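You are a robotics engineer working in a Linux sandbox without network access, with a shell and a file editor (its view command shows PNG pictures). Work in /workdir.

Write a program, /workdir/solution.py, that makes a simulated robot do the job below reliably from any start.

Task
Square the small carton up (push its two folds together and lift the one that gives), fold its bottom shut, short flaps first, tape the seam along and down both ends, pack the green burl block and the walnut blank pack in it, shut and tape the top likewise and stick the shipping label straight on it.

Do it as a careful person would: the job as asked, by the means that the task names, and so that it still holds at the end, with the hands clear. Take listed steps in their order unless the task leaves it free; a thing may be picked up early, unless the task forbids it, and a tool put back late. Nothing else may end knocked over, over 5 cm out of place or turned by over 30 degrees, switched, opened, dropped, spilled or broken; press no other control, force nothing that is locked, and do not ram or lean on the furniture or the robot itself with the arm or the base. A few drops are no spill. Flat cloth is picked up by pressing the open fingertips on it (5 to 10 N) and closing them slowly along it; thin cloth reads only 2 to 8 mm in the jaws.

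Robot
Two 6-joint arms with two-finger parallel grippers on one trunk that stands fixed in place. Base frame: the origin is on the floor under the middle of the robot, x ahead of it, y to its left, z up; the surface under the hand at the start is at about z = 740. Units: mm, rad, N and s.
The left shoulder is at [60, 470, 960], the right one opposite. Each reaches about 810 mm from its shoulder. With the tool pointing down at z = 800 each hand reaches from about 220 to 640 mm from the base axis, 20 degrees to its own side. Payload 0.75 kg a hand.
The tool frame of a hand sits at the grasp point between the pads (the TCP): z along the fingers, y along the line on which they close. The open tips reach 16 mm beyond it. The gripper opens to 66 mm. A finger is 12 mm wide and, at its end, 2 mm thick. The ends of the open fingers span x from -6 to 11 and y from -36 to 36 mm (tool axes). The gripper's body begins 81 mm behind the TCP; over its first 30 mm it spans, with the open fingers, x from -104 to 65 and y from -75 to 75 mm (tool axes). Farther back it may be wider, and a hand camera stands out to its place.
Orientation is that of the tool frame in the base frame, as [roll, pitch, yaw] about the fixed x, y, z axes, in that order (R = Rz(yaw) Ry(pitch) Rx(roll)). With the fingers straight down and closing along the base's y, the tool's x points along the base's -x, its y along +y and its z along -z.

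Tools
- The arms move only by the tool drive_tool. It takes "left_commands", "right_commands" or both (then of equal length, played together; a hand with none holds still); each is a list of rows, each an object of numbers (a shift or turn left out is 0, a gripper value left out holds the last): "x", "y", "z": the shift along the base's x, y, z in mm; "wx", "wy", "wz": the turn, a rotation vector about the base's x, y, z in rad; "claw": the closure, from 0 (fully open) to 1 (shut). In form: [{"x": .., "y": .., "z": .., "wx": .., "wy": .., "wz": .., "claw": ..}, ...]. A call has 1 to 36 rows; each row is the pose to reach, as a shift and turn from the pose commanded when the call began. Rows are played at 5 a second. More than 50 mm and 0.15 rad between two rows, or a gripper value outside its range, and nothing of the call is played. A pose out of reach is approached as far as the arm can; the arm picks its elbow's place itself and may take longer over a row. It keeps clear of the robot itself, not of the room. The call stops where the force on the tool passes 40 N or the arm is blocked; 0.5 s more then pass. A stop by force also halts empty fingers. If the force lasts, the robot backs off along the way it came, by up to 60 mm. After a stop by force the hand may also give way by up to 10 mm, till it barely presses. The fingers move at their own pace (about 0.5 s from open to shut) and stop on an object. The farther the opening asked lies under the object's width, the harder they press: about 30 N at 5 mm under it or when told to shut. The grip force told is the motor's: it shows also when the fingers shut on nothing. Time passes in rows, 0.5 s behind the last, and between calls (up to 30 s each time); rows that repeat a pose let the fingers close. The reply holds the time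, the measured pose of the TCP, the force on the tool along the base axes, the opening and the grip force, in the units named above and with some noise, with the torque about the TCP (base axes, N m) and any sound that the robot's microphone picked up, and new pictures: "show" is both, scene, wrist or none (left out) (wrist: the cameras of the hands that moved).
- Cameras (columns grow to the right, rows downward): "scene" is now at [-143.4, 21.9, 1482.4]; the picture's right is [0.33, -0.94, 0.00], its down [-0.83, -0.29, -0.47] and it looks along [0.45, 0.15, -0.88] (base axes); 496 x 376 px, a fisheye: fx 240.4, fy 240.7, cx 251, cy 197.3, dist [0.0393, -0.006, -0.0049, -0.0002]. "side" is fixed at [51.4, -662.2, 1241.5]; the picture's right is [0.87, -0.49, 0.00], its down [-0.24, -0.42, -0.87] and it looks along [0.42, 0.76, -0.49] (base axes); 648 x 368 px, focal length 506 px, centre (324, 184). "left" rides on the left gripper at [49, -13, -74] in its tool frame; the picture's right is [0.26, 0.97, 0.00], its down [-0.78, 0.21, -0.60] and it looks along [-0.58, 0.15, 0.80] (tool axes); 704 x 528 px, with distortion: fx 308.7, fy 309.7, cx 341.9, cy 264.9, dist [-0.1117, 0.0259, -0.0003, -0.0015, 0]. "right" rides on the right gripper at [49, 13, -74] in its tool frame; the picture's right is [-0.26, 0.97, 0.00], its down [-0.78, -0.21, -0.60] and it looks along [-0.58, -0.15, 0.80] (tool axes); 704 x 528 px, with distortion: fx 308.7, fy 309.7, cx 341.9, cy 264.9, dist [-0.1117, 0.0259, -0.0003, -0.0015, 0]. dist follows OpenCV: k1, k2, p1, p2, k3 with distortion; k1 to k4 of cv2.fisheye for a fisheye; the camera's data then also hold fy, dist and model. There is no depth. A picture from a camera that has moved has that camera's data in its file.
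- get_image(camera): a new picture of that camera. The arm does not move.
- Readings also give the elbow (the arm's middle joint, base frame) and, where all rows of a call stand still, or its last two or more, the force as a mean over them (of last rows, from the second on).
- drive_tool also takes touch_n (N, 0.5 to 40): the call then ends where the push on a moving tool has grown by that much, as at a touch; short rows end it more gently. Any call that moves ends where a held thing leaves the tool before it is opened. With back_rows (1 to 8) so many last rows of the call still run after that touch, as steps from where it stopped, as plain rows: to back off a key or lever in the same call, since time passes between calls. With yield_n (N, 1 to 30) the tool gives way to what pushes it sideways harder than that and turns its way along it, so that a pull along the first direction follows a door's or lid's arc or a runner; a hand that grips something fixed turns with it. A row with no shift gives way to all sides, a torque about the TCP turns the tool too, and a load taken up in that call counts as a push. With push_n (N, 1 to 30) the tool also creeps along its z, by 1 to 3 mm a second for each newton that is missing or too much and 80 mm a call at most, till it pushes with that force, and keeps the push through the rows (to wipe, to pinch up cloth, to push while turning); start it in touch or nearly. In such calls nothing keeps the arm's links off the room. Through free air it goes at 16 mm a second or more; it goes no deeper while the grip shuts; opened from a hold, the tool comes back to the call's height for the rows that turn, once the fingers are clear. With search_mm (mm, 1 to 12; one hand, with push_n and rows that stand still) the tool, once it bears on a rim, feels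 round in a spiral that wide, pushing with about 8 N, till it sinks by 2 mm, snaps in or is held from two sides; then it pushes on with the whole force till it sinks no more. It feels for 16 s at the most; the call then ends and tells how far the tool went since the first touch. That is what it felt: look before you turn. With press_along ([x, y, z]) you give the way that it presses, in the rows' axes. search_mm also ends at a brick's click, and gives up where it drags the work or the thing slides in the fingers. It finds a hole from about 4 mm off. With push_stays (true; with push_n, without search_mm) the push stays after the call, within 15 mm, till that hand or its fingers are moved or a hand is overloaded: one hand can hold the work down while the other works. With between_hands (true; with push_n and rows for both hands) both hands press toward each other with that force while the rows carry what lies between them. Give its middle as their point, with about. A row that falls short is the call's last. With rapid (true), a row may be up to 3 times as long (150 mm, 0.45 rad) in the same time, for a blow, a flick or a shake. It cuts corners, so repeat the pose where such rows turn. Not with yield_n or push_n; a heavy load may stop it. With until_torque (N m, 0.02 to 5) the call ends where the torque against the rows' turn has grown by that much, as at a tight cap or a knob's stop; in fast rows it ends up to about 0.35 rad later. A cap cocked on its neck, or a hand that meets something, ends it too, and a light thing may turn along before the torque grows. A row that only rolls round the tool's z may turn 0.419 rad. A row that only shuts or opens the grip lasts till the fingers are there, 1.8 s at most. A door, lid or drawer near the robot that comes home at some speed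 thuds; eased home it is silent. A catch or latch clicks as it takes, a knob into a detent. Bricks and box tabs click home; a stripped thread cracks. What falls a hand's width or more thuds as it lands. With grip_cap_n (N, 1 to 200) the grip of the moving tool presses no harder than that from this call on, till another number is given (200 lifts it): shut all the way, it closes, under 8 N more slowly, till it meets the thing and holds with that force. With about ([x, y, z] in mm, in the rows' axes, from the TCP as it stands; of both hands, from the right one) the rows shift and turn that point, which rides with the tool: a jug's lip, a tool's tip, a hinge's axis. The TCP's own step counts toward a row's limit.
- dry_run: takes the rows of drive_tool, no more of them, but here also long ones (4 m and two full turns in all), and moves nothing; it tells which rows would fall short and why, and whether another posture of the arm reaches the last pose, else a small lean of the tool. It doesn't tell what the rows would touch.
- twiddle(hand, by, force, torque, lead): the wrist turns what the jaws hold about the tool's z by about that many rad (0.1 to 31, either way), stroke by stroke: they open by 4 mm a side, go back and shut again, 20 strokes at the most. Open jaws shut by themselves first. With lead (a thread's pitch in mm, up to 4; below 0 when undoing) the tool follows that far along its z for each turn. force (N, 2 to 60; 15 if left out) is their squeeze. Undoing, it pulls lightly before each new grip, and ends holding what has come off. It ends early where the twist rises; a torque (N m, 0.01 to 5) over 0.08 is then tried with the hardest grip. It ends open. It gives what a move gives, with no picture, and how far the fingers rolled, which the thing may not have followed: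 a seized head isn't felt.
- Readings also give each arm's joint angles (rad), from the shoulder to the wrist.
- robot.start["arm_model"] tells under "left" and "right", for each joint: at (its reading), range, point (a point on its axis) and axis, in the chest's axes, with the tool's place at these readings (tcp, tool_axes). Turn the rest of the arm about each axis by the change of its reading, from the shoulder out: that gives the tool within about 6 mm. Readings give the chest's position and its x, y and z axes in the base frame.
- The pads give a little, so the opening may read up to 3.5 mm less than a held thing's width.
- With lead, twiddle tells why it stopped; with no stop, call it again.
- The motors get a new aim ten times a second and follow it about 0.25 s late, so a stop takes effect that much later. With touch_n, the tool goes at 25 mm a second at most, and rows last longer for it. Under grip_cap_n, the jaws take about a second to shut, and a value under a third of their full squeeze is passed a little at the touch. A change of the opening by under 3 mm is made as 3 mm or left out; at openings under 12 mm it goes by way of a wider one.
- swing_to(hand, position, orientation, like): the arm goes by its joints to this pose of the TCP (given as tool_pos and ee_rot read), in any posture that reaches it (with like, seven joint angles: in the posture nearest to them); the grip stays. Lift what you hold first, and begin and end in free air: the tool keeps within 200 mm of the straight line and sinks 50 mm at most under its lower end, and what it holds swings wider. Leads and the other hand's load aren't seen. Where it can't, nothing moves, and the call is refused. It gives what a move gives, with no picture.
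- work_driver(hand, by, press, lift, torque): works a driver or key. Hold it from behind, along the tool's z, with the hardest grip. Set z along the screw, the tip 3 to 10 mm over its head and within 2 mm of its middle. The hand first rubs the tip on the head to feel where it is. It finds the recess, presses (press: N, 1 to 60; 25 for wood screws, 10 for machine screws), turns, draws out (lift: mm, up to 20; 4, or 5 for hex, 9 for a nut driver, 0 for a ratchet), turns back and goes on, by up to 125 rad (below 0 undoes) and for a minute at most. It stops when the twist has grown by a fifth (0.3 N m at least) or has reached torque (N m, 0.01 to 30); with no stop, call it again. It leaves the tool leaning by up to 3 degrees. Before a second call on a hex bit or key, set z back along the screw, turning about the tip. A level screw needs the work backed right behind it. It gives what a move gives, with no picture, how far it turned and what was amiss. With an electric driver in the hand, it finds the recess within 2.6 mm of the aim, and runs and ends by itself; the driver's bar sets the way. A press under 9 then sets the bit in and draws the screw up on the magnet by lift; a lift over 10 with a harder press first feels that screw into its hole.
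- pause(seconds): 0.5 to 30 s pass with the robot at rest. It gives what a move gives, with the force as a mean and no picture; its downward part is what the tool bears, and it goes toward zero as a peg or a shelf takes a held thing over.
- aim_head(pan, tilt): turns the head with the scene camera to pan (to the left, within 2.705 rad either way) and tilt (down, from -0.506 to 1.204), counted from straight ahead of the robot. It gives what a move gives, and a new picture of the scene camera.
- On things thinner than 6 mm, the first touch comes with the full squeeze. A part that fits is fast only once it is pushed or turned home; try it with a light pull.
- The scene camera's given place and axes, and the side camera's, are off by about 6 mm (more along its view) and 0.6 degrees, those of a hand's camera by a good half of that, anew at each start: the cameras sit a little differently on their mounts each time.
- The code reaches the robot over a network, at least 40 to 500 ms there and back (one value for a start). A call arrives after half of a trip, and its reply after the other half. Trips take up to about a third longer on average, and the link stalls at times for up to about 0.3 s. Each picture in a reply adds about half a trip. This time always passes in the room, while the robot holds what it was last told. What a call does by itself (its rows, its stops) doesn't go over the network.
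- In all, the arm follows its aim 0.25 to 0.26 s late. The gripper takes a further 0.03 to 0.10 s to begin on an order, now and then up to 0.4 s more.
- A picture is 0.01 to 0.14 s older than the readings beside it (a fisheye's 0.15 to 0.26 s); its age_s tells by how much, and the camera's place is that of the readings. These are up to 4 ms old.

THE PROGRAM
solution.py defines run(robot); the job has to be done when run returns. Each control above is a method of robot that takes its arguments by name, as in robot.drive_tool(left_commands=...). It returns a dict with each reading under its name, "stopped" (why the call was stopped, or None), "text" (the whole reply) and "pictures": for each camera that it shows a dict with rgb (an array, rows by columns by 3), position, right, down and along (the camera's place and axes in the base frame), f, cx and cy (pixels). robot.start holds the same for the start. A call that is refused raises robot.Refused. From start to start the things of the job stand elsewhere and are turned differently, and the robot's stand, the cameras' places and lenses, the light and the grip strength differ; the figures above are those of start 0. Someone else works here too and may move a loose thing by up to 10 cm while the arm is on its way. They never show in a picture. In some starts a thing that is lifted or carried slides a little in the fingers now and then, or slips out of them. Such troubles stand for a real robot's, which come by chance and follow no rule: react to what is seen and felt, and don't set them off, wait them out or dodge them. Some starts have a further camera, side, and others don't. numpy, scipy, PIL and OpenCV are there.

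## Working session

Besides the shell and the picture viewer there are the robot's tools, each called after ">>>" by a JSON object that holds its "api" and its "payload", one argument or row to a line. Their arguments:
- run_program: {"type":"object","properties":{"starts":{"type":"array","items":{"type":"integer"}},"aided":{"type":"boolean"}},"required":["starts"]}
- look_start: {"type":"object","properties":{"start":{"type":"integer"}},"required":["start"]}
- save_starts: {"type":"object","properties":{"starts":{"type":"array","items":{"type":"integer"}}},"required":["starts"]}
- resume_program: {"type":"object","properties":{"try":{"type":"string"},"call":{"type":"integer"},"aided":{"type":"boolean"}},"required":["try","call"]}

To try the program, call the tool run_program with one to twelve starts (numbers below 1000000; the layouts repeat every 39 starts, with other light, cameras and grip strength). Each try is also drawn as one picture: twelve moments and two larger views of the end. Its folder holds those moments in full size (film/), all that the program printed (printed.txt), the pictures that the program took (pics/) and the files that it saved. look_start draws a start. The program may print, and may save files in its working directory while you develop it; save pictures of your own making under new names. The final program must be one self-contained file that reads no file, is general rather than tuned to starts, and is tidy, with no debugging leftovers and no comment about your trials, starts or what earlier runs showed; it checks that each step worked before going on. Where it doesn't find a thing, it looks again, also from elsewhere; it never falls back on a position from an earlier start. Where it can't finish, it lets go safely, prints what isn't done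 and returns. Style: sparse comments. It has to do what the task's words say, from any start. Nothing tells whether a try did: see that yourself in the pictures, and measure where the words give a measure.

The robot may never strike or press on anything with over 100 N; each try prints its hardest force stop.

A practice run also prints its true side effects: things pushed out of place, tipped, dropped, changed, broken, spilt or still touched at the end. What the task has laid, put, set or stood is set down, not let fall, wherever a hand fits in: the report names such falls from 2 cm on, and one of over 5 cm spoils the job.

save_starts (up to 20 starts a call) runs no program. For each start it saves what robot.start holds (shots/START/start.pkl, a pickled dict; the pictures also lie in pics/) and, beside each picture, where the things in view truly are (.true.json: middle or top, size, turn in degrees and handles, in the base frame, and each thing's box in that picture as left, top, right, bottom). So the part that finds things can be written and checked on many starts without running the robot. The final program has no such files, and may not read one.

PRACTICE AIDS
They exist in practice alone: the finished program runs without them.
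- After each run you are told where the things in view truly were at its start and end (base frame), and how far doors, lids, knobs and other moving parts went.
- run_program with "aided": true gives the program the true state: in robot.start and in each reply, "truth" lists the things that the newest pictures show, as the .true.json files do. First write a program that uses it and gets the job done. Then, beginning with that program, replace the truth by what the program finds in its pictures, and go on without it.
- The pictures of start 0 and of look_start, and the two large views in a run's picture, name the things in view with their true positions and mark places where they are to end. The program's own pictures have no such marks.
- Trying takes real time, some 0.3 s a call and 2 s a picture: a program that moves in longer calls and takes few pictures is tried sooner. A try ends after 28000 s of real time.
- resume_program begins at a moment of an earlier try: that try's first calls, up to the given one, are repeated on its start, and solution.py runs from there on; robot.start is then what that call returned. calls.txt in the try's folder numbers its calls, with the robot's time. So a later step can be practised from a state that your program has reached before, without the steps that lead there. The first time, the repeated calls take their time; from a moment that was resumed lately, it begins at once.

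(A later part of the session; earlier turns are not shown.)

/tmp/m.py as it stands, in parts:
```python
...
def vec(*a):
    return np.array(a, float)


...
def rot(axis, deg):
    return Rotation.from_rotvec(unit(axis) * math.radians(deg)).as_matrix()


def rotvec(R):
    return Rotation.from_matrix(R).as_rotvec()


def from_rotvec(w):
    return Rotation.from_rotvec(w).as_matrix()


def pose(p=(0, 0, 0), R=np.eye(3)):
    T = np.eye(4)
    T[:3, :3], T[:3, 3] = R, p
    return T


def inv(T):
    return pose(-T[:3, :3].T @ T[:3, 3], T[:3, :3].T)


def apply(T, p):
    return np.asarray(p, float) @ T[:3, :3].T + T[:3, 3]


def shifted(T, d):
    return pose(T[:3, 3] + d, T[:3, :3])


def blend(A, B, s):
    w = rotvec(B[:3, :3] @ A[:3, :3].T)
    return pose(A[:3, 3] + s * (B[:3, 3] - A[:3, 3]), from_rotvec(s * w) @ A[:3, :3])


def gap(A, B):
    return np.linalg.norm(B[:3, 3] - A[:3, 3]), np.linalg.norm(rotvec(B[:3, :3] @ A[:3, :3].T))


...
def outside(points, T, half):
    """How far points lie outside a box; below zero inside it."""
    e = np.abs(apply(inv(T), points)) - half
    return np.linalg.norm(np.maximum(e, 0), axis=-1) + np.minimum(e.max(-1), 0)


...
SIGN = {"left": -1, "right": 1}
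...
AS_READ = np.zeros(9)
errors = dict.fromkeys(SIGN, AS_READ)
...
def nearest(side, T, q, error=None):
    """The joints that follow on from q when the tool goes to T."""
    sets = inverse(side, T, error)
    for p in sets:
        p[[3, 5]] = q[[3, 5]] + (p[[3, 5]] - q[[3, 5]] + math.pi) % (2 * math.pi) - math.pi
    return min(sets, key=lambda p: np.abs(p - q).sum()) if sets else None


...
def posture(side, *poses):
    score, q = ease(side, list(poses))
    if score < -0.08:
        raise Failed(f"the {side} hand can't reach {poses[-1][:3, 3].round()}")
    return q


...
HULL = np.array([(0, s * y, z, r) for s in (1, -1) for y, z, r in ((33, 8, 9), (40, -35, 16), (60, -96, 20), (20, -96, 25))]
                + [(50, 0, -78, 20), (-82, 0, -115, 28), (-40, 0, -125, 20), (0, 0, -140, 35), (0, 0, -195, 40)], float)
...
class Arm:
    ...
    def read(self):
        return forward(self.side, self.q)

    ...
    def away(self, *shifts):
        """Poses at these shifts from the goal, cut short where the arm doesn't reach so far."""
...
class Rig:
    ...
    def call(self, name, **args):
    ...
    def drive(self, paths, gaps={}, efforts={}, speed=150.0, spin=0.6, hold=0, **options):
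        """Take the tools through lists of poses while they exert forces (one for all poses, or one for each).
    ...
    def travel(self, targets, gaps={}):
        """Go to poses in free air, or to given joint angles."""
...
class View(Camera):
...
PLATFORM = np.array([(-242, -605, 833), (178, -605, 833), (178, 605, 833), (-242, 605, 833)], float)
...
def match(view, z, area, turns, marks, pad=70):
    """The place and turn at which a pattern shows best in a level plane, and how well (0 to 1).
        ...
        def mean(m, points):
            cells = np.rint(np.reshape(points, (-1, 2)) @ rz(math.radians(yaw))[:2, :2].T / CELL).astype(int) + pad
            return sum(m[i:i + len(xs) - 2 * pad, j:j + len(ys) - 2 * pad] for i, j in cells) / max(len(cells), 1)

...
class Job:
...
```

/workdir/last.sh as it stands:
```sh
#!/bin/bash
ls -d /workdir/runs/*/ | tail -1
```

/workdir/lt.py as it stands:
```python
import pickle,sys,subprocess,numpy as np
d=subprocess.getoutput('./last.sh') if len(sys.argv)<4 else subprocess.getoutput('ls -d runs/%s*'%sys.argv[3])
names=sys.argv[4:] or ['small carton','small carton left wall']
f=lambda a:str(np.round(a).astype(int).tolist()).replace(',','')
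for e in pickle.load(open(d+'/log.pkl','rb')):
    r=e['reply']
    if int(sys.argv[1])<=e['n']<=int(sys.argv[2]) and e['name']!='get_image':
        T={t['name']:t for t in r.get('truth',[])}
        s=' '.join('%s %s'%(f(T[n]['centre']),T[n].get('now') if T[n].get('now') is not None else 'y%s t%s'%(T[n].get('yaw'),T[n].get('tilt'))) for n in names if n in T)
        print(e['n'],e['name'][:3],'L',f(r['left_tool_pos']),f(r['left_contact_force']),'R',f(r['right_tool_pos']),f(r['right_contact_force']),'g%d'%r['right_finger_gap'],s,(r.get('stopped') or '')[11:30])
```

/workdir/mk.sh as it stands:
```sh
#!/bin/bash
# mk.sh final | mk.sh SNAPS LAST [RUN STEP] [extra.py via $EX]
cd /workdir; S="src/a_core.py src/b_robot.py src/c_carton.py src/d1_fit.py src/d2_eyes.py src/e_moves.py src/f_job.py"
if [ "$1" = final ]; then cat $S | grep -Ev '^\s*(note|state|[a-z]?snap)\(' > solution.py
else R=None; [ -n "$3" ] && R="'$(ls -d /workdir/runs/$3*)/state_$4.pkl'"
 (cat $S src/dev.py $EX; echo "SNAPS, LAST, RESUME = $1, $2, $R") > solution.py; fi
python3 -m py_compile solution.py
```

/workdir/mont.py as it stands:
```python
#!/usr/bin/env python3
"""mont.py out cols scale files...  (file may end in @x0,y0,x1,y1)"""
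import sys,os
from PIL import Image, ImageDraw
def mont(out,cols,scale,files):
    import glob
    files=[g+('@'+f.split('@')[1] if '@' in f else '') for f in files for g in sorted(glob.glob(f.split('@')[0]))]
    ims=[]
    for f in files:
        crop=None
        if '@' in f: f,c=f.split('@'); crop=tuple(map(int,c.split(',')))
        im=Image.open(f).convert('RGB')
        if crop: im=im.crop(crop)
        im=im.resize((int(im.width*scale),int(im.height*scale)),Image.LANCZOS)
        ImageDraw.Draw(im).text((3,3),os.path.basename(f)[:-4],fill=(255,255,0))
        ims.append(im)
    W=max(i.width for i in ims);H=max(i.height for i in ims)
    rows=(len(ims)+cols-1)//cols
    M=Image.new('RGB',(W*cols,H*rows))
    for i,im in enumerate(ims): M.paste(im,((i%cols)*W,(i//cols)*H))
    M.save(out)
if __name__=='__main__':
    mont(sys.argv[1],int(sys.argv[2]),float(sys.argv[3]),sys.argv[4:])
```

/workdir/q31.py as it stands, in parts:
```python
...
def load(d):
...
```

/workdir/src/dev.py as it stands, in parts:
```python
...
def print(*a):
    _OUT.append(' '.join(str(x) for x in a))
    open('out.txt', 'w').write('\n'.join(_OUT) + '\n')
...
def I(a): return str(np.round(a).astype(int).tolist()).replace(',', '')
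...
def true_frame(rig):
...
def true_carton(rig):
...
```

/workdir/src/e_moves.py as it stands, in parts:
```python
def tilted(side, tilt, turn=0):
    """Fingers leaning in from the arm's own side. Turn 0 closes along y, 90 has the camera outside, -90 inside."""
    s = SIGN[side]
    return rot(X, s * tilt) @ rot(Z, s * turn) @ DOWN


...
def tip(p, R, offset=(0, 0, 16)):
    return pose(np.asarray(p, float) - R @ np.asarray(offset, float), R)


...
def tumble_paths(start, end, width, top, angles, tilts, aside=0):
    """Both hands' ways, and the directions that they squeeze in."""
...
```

View /workdir/runs/083_start12/film/09_557s.png

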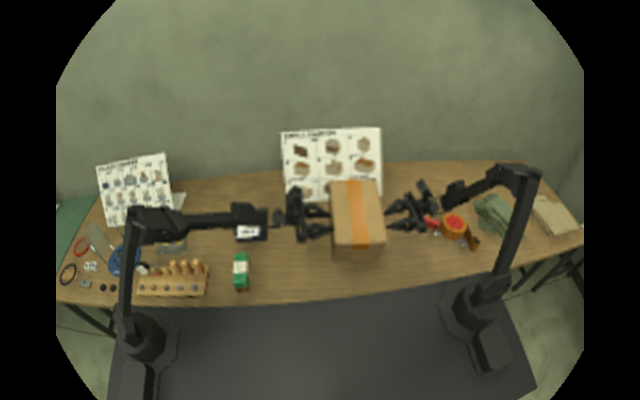

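```bash
cd /workdir && cat plib.py | head -30; cat > q40.py <<'E'
import pickle,sys
from plib import *
run=sys.argv[1]; n=int(sys.argv[2])
d=pickle.load(open(f'runs/{run}/state_6.pkl','rb')); errors.update(d['errors'])
L=pickle.load(open(f'runs/{run}/log.pkl','rb'))
e=[x for x in L if x['n']==n][0]; p=[x for x in L if x['n']==n-1][0]['reply']
for side in ('left','right'):
    T=pose(p[side+'_tool_pos'],Rotation.from_euler('xyz',p[side+'_ee_rot']).as_matrix())
    q=np.delete(np.array(p[side+'_joint angles']),2)
    print(side)
    for i,r in enumerate(e['args'][side+'_commands']):
        W=pose(T[:3,3]+vec(r['x'],r['y'],r['z']),from_rotvec([r['wx'],r['wy'],r['wz']])@T[:3,:3])
        q=nearest(side,W,q,AS_READ)
        if i%2: print(i+1,np.round(W[:3,3]),np.round(q,2))
E
python3 q40.py 083_start12 248
```

```text
from lib import *
import time
for f in ('b_robot','c_carton','d1_fit','d2_eyes','e_moves'): exec(open('/workdir/src/%s.py'%f).read())
class Fake:
    def __init__(s,st): s.start=st
def shot(s):
    st=pickle.load(open(f'shots/{s}/start.pkl','rb')); return Eyes(Rig(Fake(st))),st['pictures']['scene'],{t['name']:t for t in json.load(open(f'shots/{s}/pics/000_scene.true.json'))['things']}
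def draw(view,edges,p,half=60,sc=5,solids=None):
    u,v=view.project(np.array(p,float)).astype(int); rgb=view.rgb.copy(); rgb[view.hidden>0]//=2; rgb[view.hidden>0,2]+=60
    im=Image.fromarray(rgb).crop((u-half,v-half,u+half,v+half)).resize((int(2*half*sc),)*2,Image.BICUBIC); d=ImageDraw.Draw(im)
    if solids is not None: edges=edges[~screened(view.T[:3,3],edges.mean(1),solids)]
    for a,b in (view.project(edges)-(u-half,v-half)+.5)*sc: d.line([*(a*.8+b*.2),*(a*.2+b*.8)],fill=(0,255,255))
    return im

NAMES = ['front', 'left', 'back', 'right']
def truth_carton(seen, mem):
    get = lambda n, d=0: mem['small carton ' + n]['now'] if 'small carton ' + n in mem else d
    ang = next((seen['small carton %s wall' % n]['now'] if n != 'back' else 180 - seen['small carton back wall']['now'] for n in NAMES[1:] if 'small carton %s wall' % n in seen), get('left wall', 90))
    up, lo = [get(n + ' top flap') for n in NAMES], [get(n + ' bottom flap') for n in NAMES]
    names = ['small carton'] + ['small carton %s wall' % n for n in NAMES[1:]] + ['small carton %s %s flap' % (n, e) for e in ('top', 'bottom') for n in NAMES]
    pairs = [(P[0][:3, 3], seen[n]['centre']) for n, P in zip(names, panels(ang, up, lo)) if n in seen]
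    if len(pairs) < 4: return None
    A, B = (np.array(a, float) for a in zip(*pairs))
    Rm = Rotation.align_vectors(B - B.mean(0), A - A.mean(0))[0].as_matrix()
    F = pose(B.mean(0) - Rm @ A.mean(0), Rm)
    if F[2, 1] > 0.99:
        C = F @ pose((-75 * math.cos(math.radians(ang)) * -1, 0, 0), LYING.T)
        return Carton('lying', (*C[:2, 3], heading(C), ang, 0, *up))
    if F[2, 2] < -0.99:
        C = F @ pose(R=rot(Y, 180)); return Carton('on flaps', (*F[:2, 3], heading(C), 180 - ang, F[2, 3] - 866.5, lo[0], lo[3], lo[2], lo[1]))
left
2 [390. -28. 899.] [0.7 0.9 1.1 1.3 1.3 1.2]
4 [391. -30. 923.] [0.7 0.8 1.2 1.4 1.2 1.1]
6 [389. -32. 923.] [0.7 0.8 1.3 1.5 1.2 0.8]
8 [388. -35. 923.] [0.7 0.8 1.4 1.6 1.2 0.5]
10 [388. -37. 922.] [0.7 0.8 1.4 1.8 1.2 0.2]
12 [386. -39. 916.] [ 0.7  0.8  1.4  1.8  1.2 -0. ]
14 [386. -42. 916.] [ 0.7  0.9  1.4  1.9  1.3 -0.3]
16 [388. -46. 920.] [ 0.7  0.9  1.4  1.9  1.3 -0.5]
18 [389. -49. 921.] [ 0.7  0.9  1.3  1.9  1.3 -0.7]
20 [389. -51. 919.] [ 0.7  1.   1.3  1.9  1.4 -0.8]
22 [390. -54. 919.] [ 0.7  1.   1.2  1.9  1.4 -1. ]
24 [390. -57. 925.] [ 0.7  1.   1.2  1.9  1.3 -1.2]
26 [391. -60. 928.] [ 0.7  1.   1.2  1.8  1.3 -1.3]
28 [390. -61. 924.] [ 0.7  0.9  1.2  1.8  1.3 -1.5]
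30 [390. -65. 926.] [ 0.7  0.9  1.2  1.8  1.2 -1.7]
32 [390. -68. 928.] [ 0.7  0.9  1.3  1.7  1.1 -1.8]
34 [390. -72. 930.] [ 0.8  0.8  1.3  1.7  1.1 -2. ]
right
2 [ 307. -206.  911.] [0.5 0.1 2.7 2.4 1.  0.3]
4 [ 310. -211.  931.] [0.5 0.  2.7 2.4 0.9 0.3]
6 [ 313. -216.  930.] [0.5 0.  2.7 2.5 1.  0. ]
8 [ 314. -220.  928.] [ 0.5  0.1  2.7  2.5  1.1 -0.2]
10 [ 319. -223.  928.] [ 0.4  0.2  2.7  2.4  1.3 -0.5]
12 [ 323. -228.  927.] [ 0.3  0.2  2.7  2.4  1.4 -0.7]
14 [ 326. -233.  925.] [ 0.3  0.3  2.7  2.3  1.5 -0.9]
16 [ 329. -238.  924.] [ 0.2  0.4  2.6  2.2  1.5 -1.1]
18 [ 333. -243.  923.] [ 0.2  0.4  2.6  2.   1.6 -1.3]
20 [ 336. -247.  922.] [ 0.1  0.4  2.5  1.9  1.6 -1.4]
22 [ 340. -251.  921.] [ 0.1  0.5  2.5  1.8  1.6 -1.6]
24 [ 344. -255.  921.] [ 0.1  0.5  2.4  1.7  1.6 -1.7]
26 [ 348. -258.  923.] [ 0.   0.5  2.4  1.7  1.6 -1.9]
28 [ 352. -261.  925.] [ 0.   0.4  2.3  1.6  1.6 -2. ]
30 [ 356. -264.  926.] [ 0.   0.4  2.3  1.5  1.5 -2.1]
32 [ 359. -267.  927.] [ 0.   0.4  2.2  1.5  1.5 -2.3]
34 [ 362. -270.  927.] [ 0.   0.4  2.2  1.4  1.5 -2.4]
```

```bash
cd /workdir && cat > q41.py <<'E'
import pickle,sys
from plib import *
run=sys.argv[1]; n0,n1=int(sys.argv[2]),int(sys.argv[3])
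L=pickle.load(open(f'runs/{run}/log.pkl','rb'))
def P(p,side): return pose(p[side+'_tool_pos'],Rotation.from_euler('xyz',p[side+'_ee_rot']).as_matrix())
cmd={}
for e in L:
    r=e['reply']
    if e['n']==n0: cmd={s:shifted(P(r,s),6*Z) for s in SIGN}
    elif cmd and e['n']<=n1 and e['name']=='drive_tool':
        for s in SIGN:
            rows=e['args'].get(s+'_commands')
            if rows:
                W=[pose(cmd[s][:3,3]+vec(q['x'],q['y'],q['z']),from_rotvec([q['wx'],q['wy'],q['wz']])@cmd[s][:3,:3]) for q in rows]
                if e['n']==n1: print(s,[np.round(w[:3,3]).tolist() for w in W[1:14:2]])
                cmd[s]=W[-1]
                print(e['n'],s,'cmd',np.round(cmd[s][:3,3]),'read',np.round(P(r,s)[:3,3]),'dR',np.round(np.degrees(rotvec(cmd[s][:3,:3]@P(r,s)[:3,:3].T)),1),'M',r[s+'_moment'])
E
python3 q41.py 083_start12 245 248; python3 q41.py 083_start1 353 356;  python3 lt.py 272 273 083_start14 'small carton' | cut -c1-200;python3 lt.py 285 286 083_start14 'small carton' | cut -c1-200; python3 lt.py 204 205 083_start32 'small carton' | cut -c1-200
```

```text
246 left cmd [386. -34. 859.] read [392. -31. 851.] dR [ 0.4  0.5 -0.5] M [-0.05, 0.01, -0.18]
246 right cmd [ 315. -202.  874.] read [ 316. -205.  866.] dR [ 0.2 -0.2  0.2] M [-0.01, 0.03, 0.08]
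247 left cmd [338. -64. 863.] read [394. -31. 852.] dR [-0.2  0.9 -5.9] M [-0.09, 0.02, -0.42]
247 right cmd [ 316. -193.  882.] read [ 314. -204.  864.] dR [ 1.6 -1.8  0.9] M [0.0, 0.03, 0.41]
left [[334.0, -60.0, 910.0], [335.0, -63.0, 934.0], [333.0, -65.0, 934.0], [332.0, -67.0, 934.0], [332.0, -70.0, 933.0], [330.0, -72.0, 927.0], [330.0, -75.0, 927.0]]
248 left cmd [ 334. -107.  942.] read [345. -68. 921.] dR [ -30.  -133.9  -16.2] M [-0.05, 0.04, 0.02]
right [[309.0, -195.0, 929.0], [312.0, -200.0, 949.0], [315.0, -205.0, 948.0], [315.0, -209.0, 946.0], [321.0, -212.0, 946.0], [325.0, -217.0, 945.0], [328.0, -222.0, 943.0]]
248 right cmd [ 365. -260.  946.] read [ 316. -197.  972.] dR [ -27.5 -138.    25.4] M [-0.26, 0.09, 0.14]
354 left cmd [421. -74. 875.] read [428. -68. 869.] dR [ 0.3  0.5 -0.6] M [-0.04, 0.0, -0.15]
354 right cmd [ 313. -243.  866.] read [ 311. -245.  857.] dR [ 0.2 -0.3  0.2] M [-0.04, 0.02, 0.1]
355 left cmd [ 365. -108.  879.] read [428. -67. 867.] dR [-0.5  0.9 -6.6] M [-0.07, 0.06, -0.55]
355 right cmd [ 315. -235.  872.] read [ 312. -245.  857.] dR [ 1.1 -1.5  1.1] M [0.09, 0.01, 0.43]
left [[361.0, -104.0, 927.0], [362.0, -104.0, 952.0], [362.0, -103.0, 951.0], [363.0, -102.0, 950.0], [364.0, -100.0, 949.0], [365.0, -99.0, 949.0], [365.0, -98.0, 944.0]]
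356 left cmd [364. -97. 953.] read [398. -76. 923.] dR [-4.5 -0.5 -3.1] M [0.08, 0.04, -0.14]
right [[310.0, -237.0, 919.0], [312.0, -239.0, 939.0], [315.0, -242.0, 938.0], [316.0, -243.0, 937.0], [321.0, -243.0, 937.0], [323.0, -245.0, 935.0], [326.0, -246.0, 933.0]]
356 right cmd [ 362. -256.  938.] read [ 368. -272.  924.] dR [ 1.8 -1.5  2.6] M [0.07, 0.05, 0.32]
272 dri L [414 -28 868] [6 18 0] R [312 -197 868] [-10 -18 2] g49 [316 -186 866] y-27.0 t90 
273 dri L [376 -57 927] [-2 2 -1] R [317 -190 972] [2 -1 1] g49 [316 -229 867] y-18.0 t90 row 12 (right hand)
285 dri L [394 -58 867] [5 20 1] R [317 -240 867] [-6 -20 1] g49 [315 -227 867] y-18.0 t90 
286 dri L [360 -77 937] [-2 2 2] R [311 -232 940] [0 0 2] g49 [303 -251 867] y-14.0 t90 row 7 (right hand):
204 dri L [392 -31 848] [6 19 1] R [317 -200 862] [-10 -16 -1] g49 [319 -183 866] y-26.0 t90 
205 dri L [346 -63 920] [-1 2 0] R [319 -195 969] [1 -1 2] g49 [317 -231 867] y-22.0 t90 row 12 (right hand)
```

```bash
cd /workdir && cp -r src src_ctx12a && cat > ex/t1.py <<'E'

def fsnap(rig, tag):
    t = true_frame(rig)
    s = '?' if t is None else 'c%s x%s z%s a%.0f fl%s' % (I(t[0][:3, 3]), I(t[0][:3, 0] * 100), I(t[0][:3, 2] * 100), t[1], I(t[2]))
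    tips = '' if t is None else ' tips ' + ' '.join(I(apply(inv(t[0]) @ a.read, (0, k * 26, 16))) for a in (rig.left, rig.right) for k in (1, -1))
    print(tag, *('%s e%s F%s M%s' % (a.side[0].upper(), I(a.read[:3, 3] - a.goal[:3, 3]), I(a.force), I(a.moment / 10)) for a in (rig.left, rig.right)), s, tips)

def tumble(rig, *plan, squeeze=16):
    L, R = rig.left, rig.right
    paths, inward = ({a: d[a.side] for a in (L, R)} for d in tumble_paths(*plan))
    rig.travel({a: posture(a.side, *p) for a, p in paths.items()}, {L: 50, R: 50})
    rig.drive({a: p[1:2] for a, p in paths.items()})
    rig.drive({a: p[2:3] for a, p in paths.items()}, speed=50)
    rig.drive({a: p[2:3] for a, p in paths.items()}, efforts={a: squeeze * f[0] for a, f in inward.items()})
    fsnap(rig, 'squeezed')
    for i in range(2, 11):
        for s in (0.5, 1):
            rig.drive({a: [blend(p[i], p[i + 1], s)] for a, p in paths.items()}, efforts={a: squeeze * f[i - 1] for a, f in inward.items()}, speed=120)
            fsnap(rig, '%.1f' % (i + s))
    raise SystemError
E
EX=ex/t1.py ./mk.sh 1 6 083_start32 6
```

```text
(no output)
```

>>> {"api": "resume_program", "payload": {
  "try": "083_start32",
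  "call": 199,
  "aided": true
}}

```text
start 32: the program ran to its end; ended at 479 s after 21 calls; force stops 1, the hardest at 41 N; side effects: none; picture: runs/084_start32/film.png
truly, at the start (base frame, mm): small carton middle [417.0, -20.0, 742.0], turned -84.0 degrees; green burl block middle [390.0, 190.0, 757.0], turned -5.0 degrees; small carton inside top [373.0, -24.0, 818.0], turned -84.0 degrees; walnut blank pack middle [404.0, 340.0, 751.0], turned 96.0 degrees; shipping label middle [584.0, 305.0, 815.0], turned -118.0 degrees; small carton front bottom flap middle [329.0, -29.0, 742.0], turned to 0.0 degrees (shut 90.0, open 0.0); small carton left bottom flap middle [329.0, 6.0, 748.0], turned to 0.0 degrees (shut 90.0, open 0.0); small carton back bottom flap middle [345.0, -178.0, 751.0], turned to 0.0 degrees (shut 90.0, open 0.0); small carton left wall middle [413.0, 15.0, 748.0], turned to 2.0 degrees (shut 90.0, open 0.0); maple pen blank middle [397.0, 465.0, 785.0], turned -90.0 degrees; small carton back wall middle [433.0, -169.0, 751.0], turned to 178.0 degrees (shut 90.0, open 0.0); maple pen blank middle [397.0, 510.0, 785.0], turned -90.0 degrees; label feeder middle [607.0, 292.0, 777.0], turned -118.0 degrees; blue sealing ring middle [331.0, 481.0, 767.0], turned -90.0 degrees; small carton left top flap middle [498.0, 24.0, 748.0], turned to 0.0 degrees (shut 90.0, open 0.0); small carton front top flap middle [505.0, -10.0, 742.0], turned to 0.0 degrees (shut 90.0, open 0.0)
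truly, at the end (base frame, mm): small carton middle [306.0, -242.0, 866.0], turned -23.0 degrees; green burl block middle [390.0, 190.0, 757.0], turned -5.0 degrees; small carton inside top [336.0, -172.0, 911.0], turned -23.0 degrees; walnut blank pack middle [404.0, 340.0, 751.0], turned 96.0 degrees; shipping label middle [584.0, 305.0, 815.0], turned -118.0 degrees; small carton front bottom flap middle [320.0, -207.0, 917.0], turned to 90.4 degrees (shut 90.0, open 0.0); small carton left bottom flap middle [269.0, -144.0, 913.0], turned to 91.0 degrees (shut 90.0, open 0.0); blue sealing ring middle [331.0, 481.0, 767.0], turned -90.0 degrees; maple pen blank middle [397.0, 465.0, 785.0], turned -90.0 degrees; small carton back bottom flap middle [354.0, -137.0, 917.0], turned to 90.4 degrees (shut 90.0, open 0.0); maple pen blank middle [397.0, 510.0, 785.0], turned -90.0 degrees; blue sealing ring middle [331.0, 537.0, 767.0], turned -90.0 degrees; maple pen blank middle [397.0, 555.0, 785.0], turned -90.0 degrees; small carton front top flap middle [305.0, -243.0, 778.0], turned to -1.4 degrees (shut 90.0, open 0.0); small carton left wall middle [234.0, -128.0, 866.0], turned to 88.7 degrees (shut 90.0, open 0.0); wide steel washer middle [331.0, 593.0, 767.0], turned -90.0 degrees
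truly, parts that move: small carton front bottom flap turns from 90 (shut) to 0 (open) degrees: 0 at the start, -1.4 to 90.6 on the way, 90.4 at the end; small carton left bottom flap turns from 90 (shut) to 0 (open) degrees: 0 at the start, 0 to 143.8 on the way, 91 at the end; small carton back bottom flap turns from 90 (shut) to 0 (open) degrees: 0 at the start, -1.5 to 90.5 on the way, 90.4 at the end; small carton left wall turns from 90 (shut) to 0 (open) degrees: 2 at the start, 2 to 135 on the way, 88.7 at the end; small carton back wall turns from 90 (shut) to 0 (open) degrees: 178 at the start, 45 to 178 on the way, 91.3 at the end; small carton left top flap turns from 90 (shut) to 0 (open) degrees: 0 at the start, 0 to 0 on the way, 0 at the end; small carton front top flap turns from 90 (shut) to 0 (open) degrees: 0 at the start, -4.3 to 5.3 on the way, -1.4 at the end; small carton back top flap turns from 90 (shut) to 0 (open) degrees: 0 at the start, -3.3 to 7.4 on the way, 1.2 at the end
```

```bash
cd /workdir && head -14 runs/084_start32/out.txt | cut -c1-260
```

```text
== 6 turn it over: call 201 t=443
squeezed L e[7 5 -6] F[7 18 1] M[-6 6 -36] R e[1 0 -2] F[-10 -19 0] M[12 -8 33] c[354 -115 866] x[-90 44 0] z[0 0 -100] a89 fl[1 0 0 0]  tips [22 83 17] [-30 84 17] [-26 -81 13] [26 -81 13]
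2.5 L e[6 8 -21] F[9 14 -3] M[-7 -4 -26] R e[4 2 2] F[-7 -15 0] M[11 -5 32] c[355 -114 874] x[-90 44 0] z[-4 -10 -99] a89 fl[1 0 0 0]  tips [25 84 -4] [-27 85 -3] [-28 -81 -11] [24 -81 -10]
3.0 L e[-33 -20 -13] F[-2 0 0] M[7 -11 3] R e[0 7 9] F[-1 0 0] M[1 1 -2] c[334 -151 866] x[-90 43 0] z[0 0 -100] a89 fl[2 0 1 0]  tips [45 88 -46] [-7 83 -45] [-25 -33 -69] [27 -33 -68]
3.5 L e[-70 -43 10] F[4 -3 -2] M[1 -2 -5] R e[-2 14 14] F[-2 1 7] M[-19 45 -12] c[323 -172 866] x[-91 42 0] z[0 0 -100] a89 fl[1 0 1 0]  tips [66 73 -64] [16 66 -74] [-24 -6 -79] [27 -7 -69]
4.0 L e[-40 -26 2] F[3 -2 -2] M[4 0 -6] R e[-5 22 27] F[-6 5 23] M[-63 143 -46] c[329 -170 866] x[-91 41 0] z[0 0 -100] a89 fl[-1 0 1 0]  tips [47 92 -52] [-1 90 -72] [-17 -7 -97] [31 -9 -77]
4.5 L e[-35 -24 6] F[3 -2 -1] M[5 1 -2] R e[-14 27 38] F[-13 3 37] M[-111 215 -69] c[335 -172 866] x[-92 39 0] z[0 0 -100] a89 fl[-2 0 1 0]  tips [44 92 -51] [1 91 -80] [-3 -9 -113] [40 -11 -85]
  [212] STOPPED stopped in row 2 (right hand): the force on the tool passed its limit 
  FAILED: stopped in row 2 (right hand): the force on the tool passed its limit at 41 N (the readings are from after the stop); the commanded pose is now the measured one
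[220 t478] see ottom [349 -346 -23 69 0 13 -2 -5 0] 0.61 true flaps [337 -172 -23 91 -1 90 93 90 91]
== 7 pack the blocks: call 220 t=478
== END t=478 flaps [337 -172 -23 91 -1 90 93 90 91]
```

```bash
cd /workdir && cat > ex/t2.py <<'E'

def tips(rig):
    t = true_frame(rig)
    return np.array([apply(inv(t[0]) @ a.read, (0, k * 26, 16))[2] for a in (rig.left, rig.right) for k in (1, -1)]), t[0]

def turn_over(self):
    rig = self.rig; L, R = rig.left, rig.right
    for turn, tilts in ((90, (96, 100, 103, 106)), (-90, (100, 104, 108, 112))):
        for n, tilt in enumerate(tilts):
            rig.call('pause', seconds=0.5)
            W = shifted(true_carton(rig).rim, -62 * Z) @ pose(R=rot(Y, 180))
            T = {a: W @ tip((0, -SIGN[a.side] * 78.6, 0), tilted(a.side, tilt, turn)) for a in (L, R)}
            f = {a: SIGN[a.side] * W[:3, 1] for a in (L, R)}
            if n == 0: rig.travel({a: shifted(T[a], -28 * f[a] + 85 * Z) for a in T}, {L: 50, R: 50})
            rig.drive({a: [shifted(T[a], -20 * f[a] + 10 * Z)] for a in T})
            rig.drive({a: [T[a]] for a in T}, speed=50)
            rig.drive({a: [T[a]] for a in T}, efforts={a: 16 * f[a] for a in T})
            z0, _ = tips(rig)
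            rig.drive({a: [shifted(T[a], 35 * Z)] for a in T}, efforts={a: 16 * f[a] + (3.5 if a is L else 1) * Z for a in T}, speed=120)
            z1, F = tips(rig)
            e = [I(a.read[:3, 3] - a.goal[:3, 3]) + I(a.force) for a in T]
            ang = [math.degrees(math.asin((F[:3, :3].T @ a.read[:3, 2])[2])) for a in T]
            rig.call('pause', seconds=3)
            z2, _ = tips(rig)
            print(turn, tilt, 'slip', I(z1 - z0), I(z2 - z1), 'rise %.0f' % (F[2, 3] - 866), 'ang', I(ang), *e)
            rig.drive({a: [shifted(T[a], (35 - F[2, 3] + 866 - 3) * Z)] for a in T}, efforts={a: 16 * f[a] for a in T}, speed=50)
            rig.drive({a: a.away(0, -25 * f[a] + 8 * Z) for a in T})
        rig.drive({a: a.away(0, -70 * f[a] + 130 * Z) for a in T})
Job.turn_over = turn_over
E
EX=ex/t2.py ./mk.sh 1 6 083_start32 6
```

```text
(no output)
```

>>> {"api": "resume_program", "payload": {
  "try": "083_start32",
  "call": 199,
  "aided": true
}}

```text
start 32: the program ran to its end; ended at 776 s after 149 calls; force stops 0; side effects: none; picture: runs/085_start32/film.png
truly, at the start (base frame, mm): small carton middle [417.0, -20.0, 742.0], turned -84.0 degrees; green burl block middle [390.0, 190.0, 757.0], turned -5.0 degrees; small carton inside top [373.0, -24.0, 818.0], turned -84.0 degrees; walnut blank pack middle [404.0, 340.0, 751.0], turned 96.0 degrees; shipping label middle [584.0, 305.0, 815.0], turned -118.0 degrees; small carton front bottom flap middle [329.0, -29.0, 742.0], turned to 0.0 degrees (shut 90.0, open 0.0); small carton left bottom flap middle [329.0, 6.0, 748.0], turned to 0.0 degrees (shut 90.0, open 0.0); small carton back bottom flap middle [345.0, -178.0, 751.0], turned to 0.0 degrees (shut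 90.0, open 0.0); small carton left wall middle [413.0, 15.0, 748.0], turned to 2.0 degrees (shut 90.0, open 0.0); maple pen blank middle [397.0, 465.0, 785.0], turned -90.0 degrees; small carton back wall middle [433.0, -169.0, 751.0], turned to 178.0 degrees (shut 90.0, open 0.0); maple pen blank middle [397.0, 510.0, 785.0], turned -90.0 degrees; label feeder middle [607.0, 292.0, 777.0], turned -118.0 degrees; blue sealing ring middle [331.0, 481.0, 767.0], turned -90.0 degrees; small carton left top flap middle [498.0, 24.0, 748.0], turned to 0.0 degrees (shut 90.0, open 0.0); small carton front top flap middle [505.0, -10.0, 742.0], turned to 0.0 degrees (shut 90.0, open 0.0)
truly, at the end (base frame, mm): small carton middle [331.0, -168.0, 866.0], turned -34.0 degrees; green burl block middle [390.0, 190.0, 757.0], turned -5.0 degrees; small carton inside top [374.0, -105.0, 911.0], turned -34.0 degrees; walnut blank pack middle [404.0, 340.0, 751.0], turned 96.0 degrees; shipping label middle [584.0, 305.0, 815.0], turned -118.0 degrees; blue sealing ring middle [331.0, 481.0, 767.0], turned -90.0 degrees; maple pen blank middle [397.0, 465.0, 785.0], turned -90.0 degrees; maple pen blank middle [397.0, 510.0, 785.0], turned -90.0 degrees; small carton front bottom flap middle [352.0, -136.0, 917.0], turned to 90.1 degrees (shut 90.0, open 0.0); blue sealing ring middle [331.0, 537.0, 767.0], turned -90.0 degrees; maple pen blank middle [397.0, 555.0, 785.0], turned -90.0 degrees; small carton right bottom flap middle [437.0, -146.0, 913.0], turned to 89.8 degrees (shut 90.0, open 0.0); wide steel washer middle [331.0, 593.0, 767.0], turned -90.0 degrees; push-in hose tail middle [397.0, 598.0, 769.0], turned -90.0 degrees; fittings board middle [365.0, 590.0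, 755.0], turned -90.0 degrees; small carton left bottom flap middle [314.0, -65.0, 913.0], turned to 89.8 degrees (shut 90.0, open 0.0)
truly, parts that move: small carton front bottom flap turns from 90 (shut) to 0 (open) degrees: 0 at the start, 0 to 90.4 on the way, 90.1 at the end; small carton left bottom flap turns from 90 (shut) to 0 (open) degrees: 0 at the start, 0 to 91.5 on the way, 89.8 at the end; small carton back bottom flap turns from 90 (shut) to 0 (open) degrees: 0 at the start, 0 to 90.4 on the way, 90.1 at the end; small carton left wall turns from 90 (shut) to 0 (open) degrees: 2 at the start, 2 to 88.7 on the way, 88.4 at the end; small carton back wall turns from 90 (shut) to 0 (open) degrees: 178 at the start, 91.3 to 178 on the way, 91.6 at the end; small carton left top flap turns from 90 (shut) to 0 (open) degrees: 0 at the start, 0 to 0 on the way, 0 at the end; small carton front top flap turns from 90 (shut) to 0 (open) degrees: 0 at the start, -1.6 to 1.6 on the way, -1.3 at the end; small carton right bottom flap turns from 90 (shut) to 0 (open) degrees: 92.6 at the start, 89.8 to 92.6 on the way, 89.8 at the end
```

```bash
cd /workdir && head -24 runs/085*/out.txt | cut -c1-200
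```

```text
== 6 turn it over: call 201 t=443
90 96 slip [0 0 -1 0] [0 0 0 0] rise 30 ang [11 2] [6 5 -14][10 14 -4] [4 1 2][-5 -16 -2]
90 100 slip [0 0 0 0] [0 0 0 0] rise 32 ang [14 6] [5 6 -12][12 12 -4] [3 1 2][-6 -16 -2]
90 103 slip [0 0 0 0] [0 0 -1 0] rise 30 ang [18 9] [6 6 -14][12 15 -5] [4 1 0][-7 -17 -2]
90 106 slip [0 1 0 0] [0 0 0 0] rise 31 ang [20 13] [5 7 -13][12 15 -4] [3 1 1][-8 -17 -1]
  FAILED: the right hand can't reach [ 304. -216.  892.]
90 96 slip [0 0 -1 0] [0 0 0 0] rise 31 ang [10 2] [4 5 -13][12 13 -4] [3 2 1][-7 -15 -2]
90 100 slip [0 0 0 0] [0 0 0 0] rise 31 ang [16 4] [3 7 -15][9 13 -5] [2 3 3][-6 -13 -2]
90 103 slip [0 0 0 0] [0 0 0 0] rise 31 ang [18 9] [6 6 -13][13 12 -4] [3 1 2][-8 -16 -2]
90 106 slip [0 0 0 0] [0 0 0 0] rise 29 ang [20 12] [5 8 -13][14 14 -4] [2 2 -1][-8 -16 -1]
  FAILED: the right hand can't reach [ 308. -209.  892.]
90 96 slip [0 0 -1 0] [0 0 0 0] rise 31 ang [9 3] [5 5 -12][13 12 -4] [2 2 1][-6 -14 -3]
90 100 slip [0 1 0 0] [0 0 0 0] rise 29 ang [15 5] [5 6 -16][13 14 -3] [3 3 1][-8 -16 -1]
90 103 slip [0 1 0 0] [0 0 0 0] rise 30 ang [18 9] [5 7 -15][11 14 -4] [3 2 1][-8 -14 -3]
90 106 slip [0 0 0 0] [0 1 0 0] rise 29 ang [21 11] [5 7 -15][14 10 -3] [1 3 2][-8 -14 -1]
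  FAILED: the right hand can't reach [ 308. -204.  917.]
  [333] left hand out of reach, approached as far as the arm can: row 3 (row 3: joint 2 at its end (1 is at the shoulder); short by 9.0 mm and 0.0 rad)
  FAILED: the left hand can't reach [436. -17. 861.]
  [342] left hand out of reach, approached as far as the arm can: row 3 (row 3: joint 2 at its end (1 is at the shoulder); short by 14.0 mm and 0.0 rad)
  FAILED: the left hand can't reach [436. -17. 861.]
EXC Failed("the left hand can't reach [436. -17. 861.]") [('attempt', 1684), ('attempt', 1679), ('turn_over', 2267), ('drive', 407), ('commands', 328)]
```

```bash
cd /workdir && cat > sees.py <<'E'
import re,sys,glob,numpy as np,collections
G=collections.defaultdict(list)
for pat in sys.argv[1:]:
  for f in sorted(glob.glob(f'runs/{pat}*/out.txt')):
    step=0
    for l in open(f):
        if l.startswith('== '): step=l.split()[1]
        m=re.match(r'\[(\d+) t\d+\] see (\w+) \[(.*?)\] ([\d.]+) true (\w+) \[(.*?)\]',l)
        if m and m[4]!='1.00':
            a,b=(np.array(m[i].split(),float) for i in (3,6))
            ok=m[2]==m[5] and np.hypot(*(a-b)[:2])<9 and abs(a[2]-b[2])<4 if len(a)==len(b) else False
            G[(m[2],'shut' if a[5]>70 and a[7]>70 else 'open',int(step),ok)].append(m[4][2:]+('' if ok else '@%s/%s'%(f.split('start')[1].split('/')[0],m[1])))
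for k in sorted(G): print(k,len(G[k]),' '.join(sorted(G[k])[:12]))
E
python3 sees.py 082 083
```

```text
('flaps', 'open', 3, np.True_) 8 77 77 78 79 79 80 80 81
('flaps', 'open', 4, np.True_) 26 74 75 75 76 76 77 77 78 78 78 78 78
('flaps', 'open', 5, np.True_) 3 69 70 71
('flaps', 'open', 6, np.True_) 2 64 64
('flaps', 'shut', 4, np.False_) 1 70@22/222
('flaps', 'shut', 4, np.True_) 15 63 65 66 66 68 70 73 74 74 75 77 77
('flaps', 'shut', 5, np.False_) 4 58@20/401 58@20/489 58@20/525 58@20/609
('flaps', 'shut', 5, np.True_) 14 55 56 57 58 58 59 59 59 60 61 65 65
('flaps', 'shut', 6, np.True_) 6 58 60 61 62 63 65
('lying', 'open', 2, np.False_) 11 65@20/114 65@20/179 66@20/130 66@20/146 66@20/163 67@20/195 67@20/85 70@20/98 71@20/204 73@20/57 82@27/65
('lying', 'open', 2, np.True_) 119 64 64 64 64 64 64 64 64 65 65 65 65
('ottom', 'open', 6, False) 4 59@14/294 60@32/213 61@29/224 67@12/270
('ottom', 'open', 6, np.True_) 2 81 83
('ottom', 'open', 7, False) 15 57@32/217 58@32/229 59@29/239 59@32/259 60@32/239 60@32/249 63@29/235 64@14/304 67@14/314 68@12/276 68@12/282 68@12/288
('ottom', 'open', 7, np.True_) 10 69 69 71 72 72 73 74 76 77 78
('ottom', 'open', 8, np.True_) 2 75 78
('ottom', 'shut', 8, np.True_) 4 67 69 72 75
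('ottom', 'shut', 9, np.True_) 2 57 61
('ottom', 'shut', 10, np.True_) 2 59 62
```

```bash
cd /workdir && for r in 9 20 27; do echo "## $r"; grep -v 'slack\|shows\|calibrated' runs/083_start$r/out.txt | cut -c1-190 | head -24; done
```

```text
## 9
== 0 look the table over: call 2 t=0
[10 t10] green [399 120 740] y-73 true [395 119 757] y-73 t0; walnu [522 153 740] y-67 true [518 152 751] y-67 t0;
[11 t10] see lying [469 -134 -16 2 0 0 0 0 0] 1.00 true ?
== 1 make room: call 33 t=67
[34 t67] green [399 120 740] y-73 true [395 119 757] y-73 t0; walnu [522 153 740] y-67 true [518 152 751] y-67 t0;
[35 t67] green [399 120 740] y-73 true [395 119 757] y-73 t0; walnu [522 153 740] y-67 true [518 152 751] y-67 t0;
[40 t81] lifted L [386 91 878] g44 [373 120 861] y-74 t1 [518 152 751] y-67 t0
  a block not seen at once
  FAILED: a block can't be seen
[51 t101] walnu [522 153 740] y-67 true [518 152 751] y-67 t0;
[54 t110] down | L e[0 -3 2] F[0 -1 2] g44 | R e[-1 0 2] F[2 0 2] g66 
[58 t118] green [521 151 762] y-66 true [517 151 779] y-67 t0; walnu [521 151 740] y-66 true [518 152 751] y-67 t0;
  spot [ 412.  -222.7] parking [ 480. -600.] -140
== 2 square the carton up: call 70 t=147
[71 t147] see lying [469 -134 -16 2 0 0 0 0 0] 1.00 true lying [465 -133 -16 2 0 0 0 0 0]
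[78 t164] see lying [418 -221 -2 2 0 2 -2 -1 0] 0.78 true lying [415 -220 -2 2 0 0 0 0 0]
[79 t164] see lying [417 -221 -2 2 0 0 0 0 0] 1.00 true lying [415 -220 -2 2 0 0 0 0 0]
  FAILED: the left hand can't reach [421. -87. 739.]
[88 t190] see lying [417 -221 -2 2 0 0 -2 -2 0] 0.78 true lying [415 -220 -2 2 0 0 0 0 0]
[89 t190] see lying [417 -221 -2 2 0 0 0 0 0] 1.00 true lying [415 -220 -2 2 0 0 0 0 0]
[90 t190] green [521 151 762] y-66 true [517 151 779] y-67 t0; walnu [521 151 740] y-66 true [518 152 751] y-67 t0;
  FAILED: the left hand can't reach [421. -87. 739.]
[98 t215] see lying [417 -221 -2 2 0 0 -2 -2 0] 0.79 true lying [415 -220 -2 2 0 0 0 0 0]
[99 t215] see lying [418 -221 -2 2 0 0 0 0 0] 1.00 true lying [415 -220 -2 2 0 0 0 0 0]
## 20
== 0 look the table over: call 2 t=0
[10 t8] green [312 203 740] y-59 true [311 202 757] y121 t0; walnu [335 361 740] y13 true [335 360 751] y14 t0;
[11 t8] see lying [342 -2 0 2 0 0 0 0 0] 1.00 true ?
== 1 make room: call 33 t=60
[34 t60] green [312 203 740] y-59 true [311 202 757] y121 t0; walnu [335 362 740] y14 true [335 360 751] y14 t0;
  spot [ 350.  -204.8] parking [ 480. -570.] -125
== 2 square the carton up: call 46 t=85
[47 t85] see lying [342 -2 0 2 0 0 0 0 0] 1.00 true ?
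  [49] left hand out of reach, approached as far as the arm can: row 2 (row 2: the arm would meet the robot's body; short by 24.0 mm and 0.0 rad)
  [50] left hand out of reach, approached as far as the arm can: row 1 (row 1: the arm would meet the robot's body; short by 30.0 mm and 0.017 rad)
  [51] left hand out of reach, approached as far as the arm can: row 1 (row 1: the arm would meet the robot's body; short by 30.0 mm and 0.017 rad)
  [52] left hand out of reach, approached as far as the arm can: row 1 (row 1: the arm would meet the robot's body; short by 23.0 mm and 0.017 rad)
  [53] left hand out of reach, approached as far as the arm can: row 1 (row 1: the arm would meet the robot's body; short by 15.0 mm and 0.017 rad)
  [54] left hand out of reach, approached as far as the arm can: row 1 (row 1: the arm would meet the robot's body; short by 13.0 mm and 0.035 rad)
  [55] left hand out of reach, approached as far as the arm can: row 1 (row 1: the arm would meet the robot's body; short by 14.0 mm and 0.035 rad)
  [56] left hand out of reach, approached as far as the arm can: row 1 (row 1: the arm would meet the robot's body; short by 36.0 mm and 0.0 rad)
[57 t98] see lying [342 -159 1 -1 0 -3 2 0 0] 0.73 true lying [323 -8 1 2 0 0 0 0 0]
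[58 t98] see lying [398 67 3 2 0 0 0 0 0] 1.00 true lying [323 -8 1 2 0 0 0 0 0]
  [62] STOPPED stopped in row 2 (left hand): the force on the tool passed its limit a
  FAILED: stopped in row 2 (left hand): the force on the tool passed its limit at 40 N (the readings are from after the stop); the commanded pose is now the measured one
[70 t122] see lying [344 -8 0 -1 0 0 -1 2 -1] 0.64 true ?
  the carton not seen at once
[72 t135] see lying [344 -9 0 -2 0 0 -1 2 0] 0.68 true ?
[74 t146] see lying [343 -6 0 2 0 0 0 0 0] 1.00 true ?
## 27
== 0 look the table over: call 2 t=0
[10 t9] green [373 132 740] y4 true [369 130 757] y-177 t0; walnu [392 266 740] y-40 true [388 264 751] y-40 t0;
[11 t9] see lying [446 -94 -26 2 0 0 0 0 0] 1.00 true ?
== 1 make room: call 33 t=61
[34 t61] green [373 132 740] y4 true [369 130 757] y-177 t0; walnu [391 267 740] y-40 true [388 264 751] y-40 t0;
  spot [ 350. -235.] parking [ 480. -600.] -125
== 2 square the carton up: call 46 t=85
[47 t85] see lying [447 -94 -26 2 0 0 0 0 0] 1.00 true lying [442 -94 -26 2 0 0 0 0 0]
  [51] left hand out of reach, approached as far as the arm can: row 15 (row 15: the arm would meet the robot's body; short by 5.0 mm and 0.0 rad)
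  [52] left hand out of reach, approached as far as the arm can: row 1 (row 1: the arm would meet the robot's body; short by 22.0 mm and 0.035 rad)
[53 t100] see lying [357 -227 -4 2 0 1 -1 -1 0] 0.77 true lying [352 -225 -4 2 0 0 0 0 0]
  the flat carton not seen at once
[59 t114] see lying [348 -199 -2 2 0 0 0 0 0] 1.00 true lying [332 -195 -2 2 0 0 0 0 0]
[65 t127] see lying [348 -233 0 0 0 0 0 0 0] 0.82 true lying [338 -229 -2 2 0 0 0 0 0]
[66 t127] see lying [347 -230 -1 2 0 0 0 0 0] 1.00 true lying [338 -229 -2 2 0 0 0 0 0]
[76 t152] arc | L e[-37 -14 0] F[1 -2 3] g14 | R e[-1 18 1] F[0 -1 -1] g14 lying [315 -242 11 2 0 0 0 0 0]
[79 t156] see lying [323 -244 10 2 0 0 0 -1 0] 0.65 true lying [315 -242 11 2 0 0 0 0 0]
  the carton not seen at once
[83 t166] see lying [321 -246 10 3 0 0 0 -1 0] 0.64 true ?
[84 t181] see lying [322 -242 11 2 0 0 0 -2 0] 0.66 true lying [315 -242 11 2 0 0 0 0 0]
[86 t183] see lying [322 -242 10 2 0 0 0 0 0] 1.00 true lying [315 -242 11 2 0 0 0 0 0]
[92 t198] see lying [322 -244 11 2 0 1 0 -2 0] 0.65 true lying [316 -242 11 2 0 0 0 0 0]
  the carton not seen at once
[94 t208] see lying [322 -246 10 3 0 0 0 -2 0] 0.66 true lying [316 -242 11 2 0 0 0 0 0]
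```

```bash
cd /workdir && cat > q42.py <<'E'
import pickle,sys,glob
from plib import *
STAND = pose(PLATFORM.mean(0) - 50 * Z), (PLATFORM[2] - PLATFORM[0]) / 2 + 50 * Z
np.set_printoptions(precision=2,suppress=True,linewidth=200)
for f in sorted(glob.glob('runs/0[4-8]*/log.pkl')):
    try: L=pickle.load(open(f,'rb'))
    except: continue
    last=None
    for e in L:
        r=e['reply']
        for k in r:
            if 'reach' in k and "body" in str(r[k]) and e['name']=='drive_tool':
                side=k.split()[0]; n=len(e['args'][side+'_commands'])
                if str(n) not in str(r[k]).split('(')[0]: continue
                T=pose(r[side+'_tool_pos'],Rotation.from_euler('xyz',r[side+'_ee_rot']).as_matrix())
                if last is not None and gap(T,last)[0]<12: continue
                last=T
                d=outside(apply(T,HULL[:,:3]),*STAND)-HULL[:,3]
                print(f[5:16],e['n'],side,np.round(T[:3,3]),'z',T[:3,2],'x',T[:3,0],'min %.0f'%d.min(),HULL[d.argmin()])
E
python3 q42.py | tail -24; grep -v 'shows\|calibrated' runs/083_start29/out.txt | cut -c1-190 | sed -n 4,16p; python3 lt.py 48 52 083_start29 'small carton'
```

```text
083_start20 49 left [261.  70. 795.] z [ 0.4  -0.28 -0.87] x [-0.79  0.38 -0.49] min -7 [ 50.   0. -78.  20.]
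083_start20 106 left [260.  58. 793.] z [ 0.4  -0.29 -0.87] x [-0.78  0.38 -0.49] min -8 [ 50.   0. -78.  20.]
083_start20 171 left [263.  45. 794.] z [ 0.41 -0.29 -0.86] x [-0.78  0.38 -0.5 ] min -5 [ 50.   0. -78.  20.]
083_start27 51 left [ 301. -158.  765.] z [ 0.27 -0.44 -0.86] x [-0.41  0.76 -0.51] min 26 [  0. -60. -96.  20.]
== 1 make room: call 33 t=58
[34 t58] green [364 124 740] y7 true [364 122 757] y-173 t0; walnu [394 249 740] y-28 true [393 247 751] y-29 t0;
  spot [ 360. -235.] parking [ 480. -600.] -125
== 2 square the carton up: call 46 t=82
[47 t82] see lying [406 -50 5 2 0 0 0 0 0] 1.00 true lying [403 -51 5 2 0 0 0 0 0]
     slack -6.0+-0.8 F [-1 1 14] -6.0+2.9 F [-2 -2 14]
     slack -6.8+0.0 F [0 1 12] -3.1+0.1 F [-5 -4 19]
  [52] STOPPED stopped in row 14 (left hand): the force on the tool passed its limit 
  FAILED: stopped in row 14 (left hand): the force on the tool passed its limit at 43 N (the readings are from after the stop); the commanded pose is now the measured one
[60 t112] see lying [448 -171 -17 1 0 0 0 -1 0] 0.81 true lying [444 -171 -17 2 0 0 0 0 0]
[61 t112] see lying [447 -171 -17 2 0 0 0 0 0] 1.00 true lying [444 -171 -17 2 0 0 0 0 0]
[62 t112] green [364 124 740] y7 true [364 122 757] y-173 t0; walnu [395 248 740] y-28 true [393 247 751] y-29 t0;
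     slack -6.0+-1.1 F [-3 3 15] -6.0+3.0 F [-2 -2 12]
48 dri L [355 23 825] [-1 2 0] R [412 -226 834] [2 0 1] g13 [403 -51 742] y-85.0 t0 
49 dri L [354 18 777] [-1 1 1] R [414 -223 780] [0 0 2] g13 [403 -51 742] y-85.0 t0 
50 dri L [356 14 772] [-1 1 14] R [411 -225 771] [-2 -2 14] g13 [403 -51 742] y-85.0 t0 
51 dri L [356 14 772] [0 1 12] R [411 -225 771] [-5 -4 19] g13 [403 -51 742] y-85.0 t0 
52 dri L [317 -120 759] [2 -6 1] R [365 -376 768] [-2 0 2] g13 [444 -171 746] y-109.0 t2 row 14 (left hand):
```

```bash
cd /workdir && ls runs/083_start29/pics | tr '\n' ' ' | cut -c1-700; python3 - <<'E'
import pickle
from plib import *
for run,n in (('29',51),('27',50),('9',75),('32',51),('14',51),('12',51),('1',51)):
  for e in pickle.load(open(f'runs/083_start{run}/log.pkl','rb')):
    r=e['reply']
    if e['n']==n and 'left_ee_rot' in r: print(run,*(s+' z%s x%s'%tuple(np.round(Rotation.from_euler('xyz',r[s+'_ee_rot']).as_matrix()[:,i],2) for i in (2,0)) for s in SIGN))
E
python3 mont.py v/a.png 2 3 $(ls runs/083_start29/pics/*scene.png | awk -F/ '{split($4,a,"_"); if (a[1]+0>=44 && a[1]+0<=60) print $0"@140,130,380,300"}' | head -4)
```

```text
000_left.json 000_left.png 000_right.json 000_right.png 000_scene.json 000_scene.png 000_side.json 000_side.png 001_left.json 001_left.png 002_right.json 002_right.png 007_scene.json 007_scene.png 008_scene.json 008_scene.png 009_scene.json 009_scene.png 010_scene.json 010_scene.png 011_scene.json 011_scene.png 012_scene.json 012_scene.png 015_left.json 015_left.png 017_left.json 017_left.png 020_left.json 020_left.png 022_left.json 022_left.png 025_left.json 025_left.png 030_right.json 030_right.png 032_right.json 032_right.png 035_right.json 035_right.png 037_right.json 037_right.png 040_right.json 040_right.png 043_scene.json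 043_scene.png 044_scene.json 044_scene.png 045_scene.json 045_s
29 left z[ 0.6 -0.6 -0.6] x[-0.4  0.4 -0.8] right z[ 0.1  0.3 -0.9] x[-0.5 -0.8 -0.3]
27 left z[ 0.2 -0.4 -0.9] x[-0.4  0.8 -0.5] right z[ 0.1  0.3 -0.9] x[-0.6 -0.8 -0.3]
9 left z[ 0.2 -0.4 -0.9] x[-0.5  0.8 -0.5] right z[ 0.2  0.3 -0.9] x[-0.5 -0.8 -0.3]
32 left z[ 0.5 -0.2 -0.9] x[-0.8  0.4 -0.5] right z[ 0.1  0.3 -0.9] x[-0.4 -0.9 -0.3]
14 left z[ 0.6 -0.5 -0.6] x[-0.5  0.4 -0.8] right z[ 0.1  0.3 -0.9] x[-0.5 -0.8 -0.3]
```

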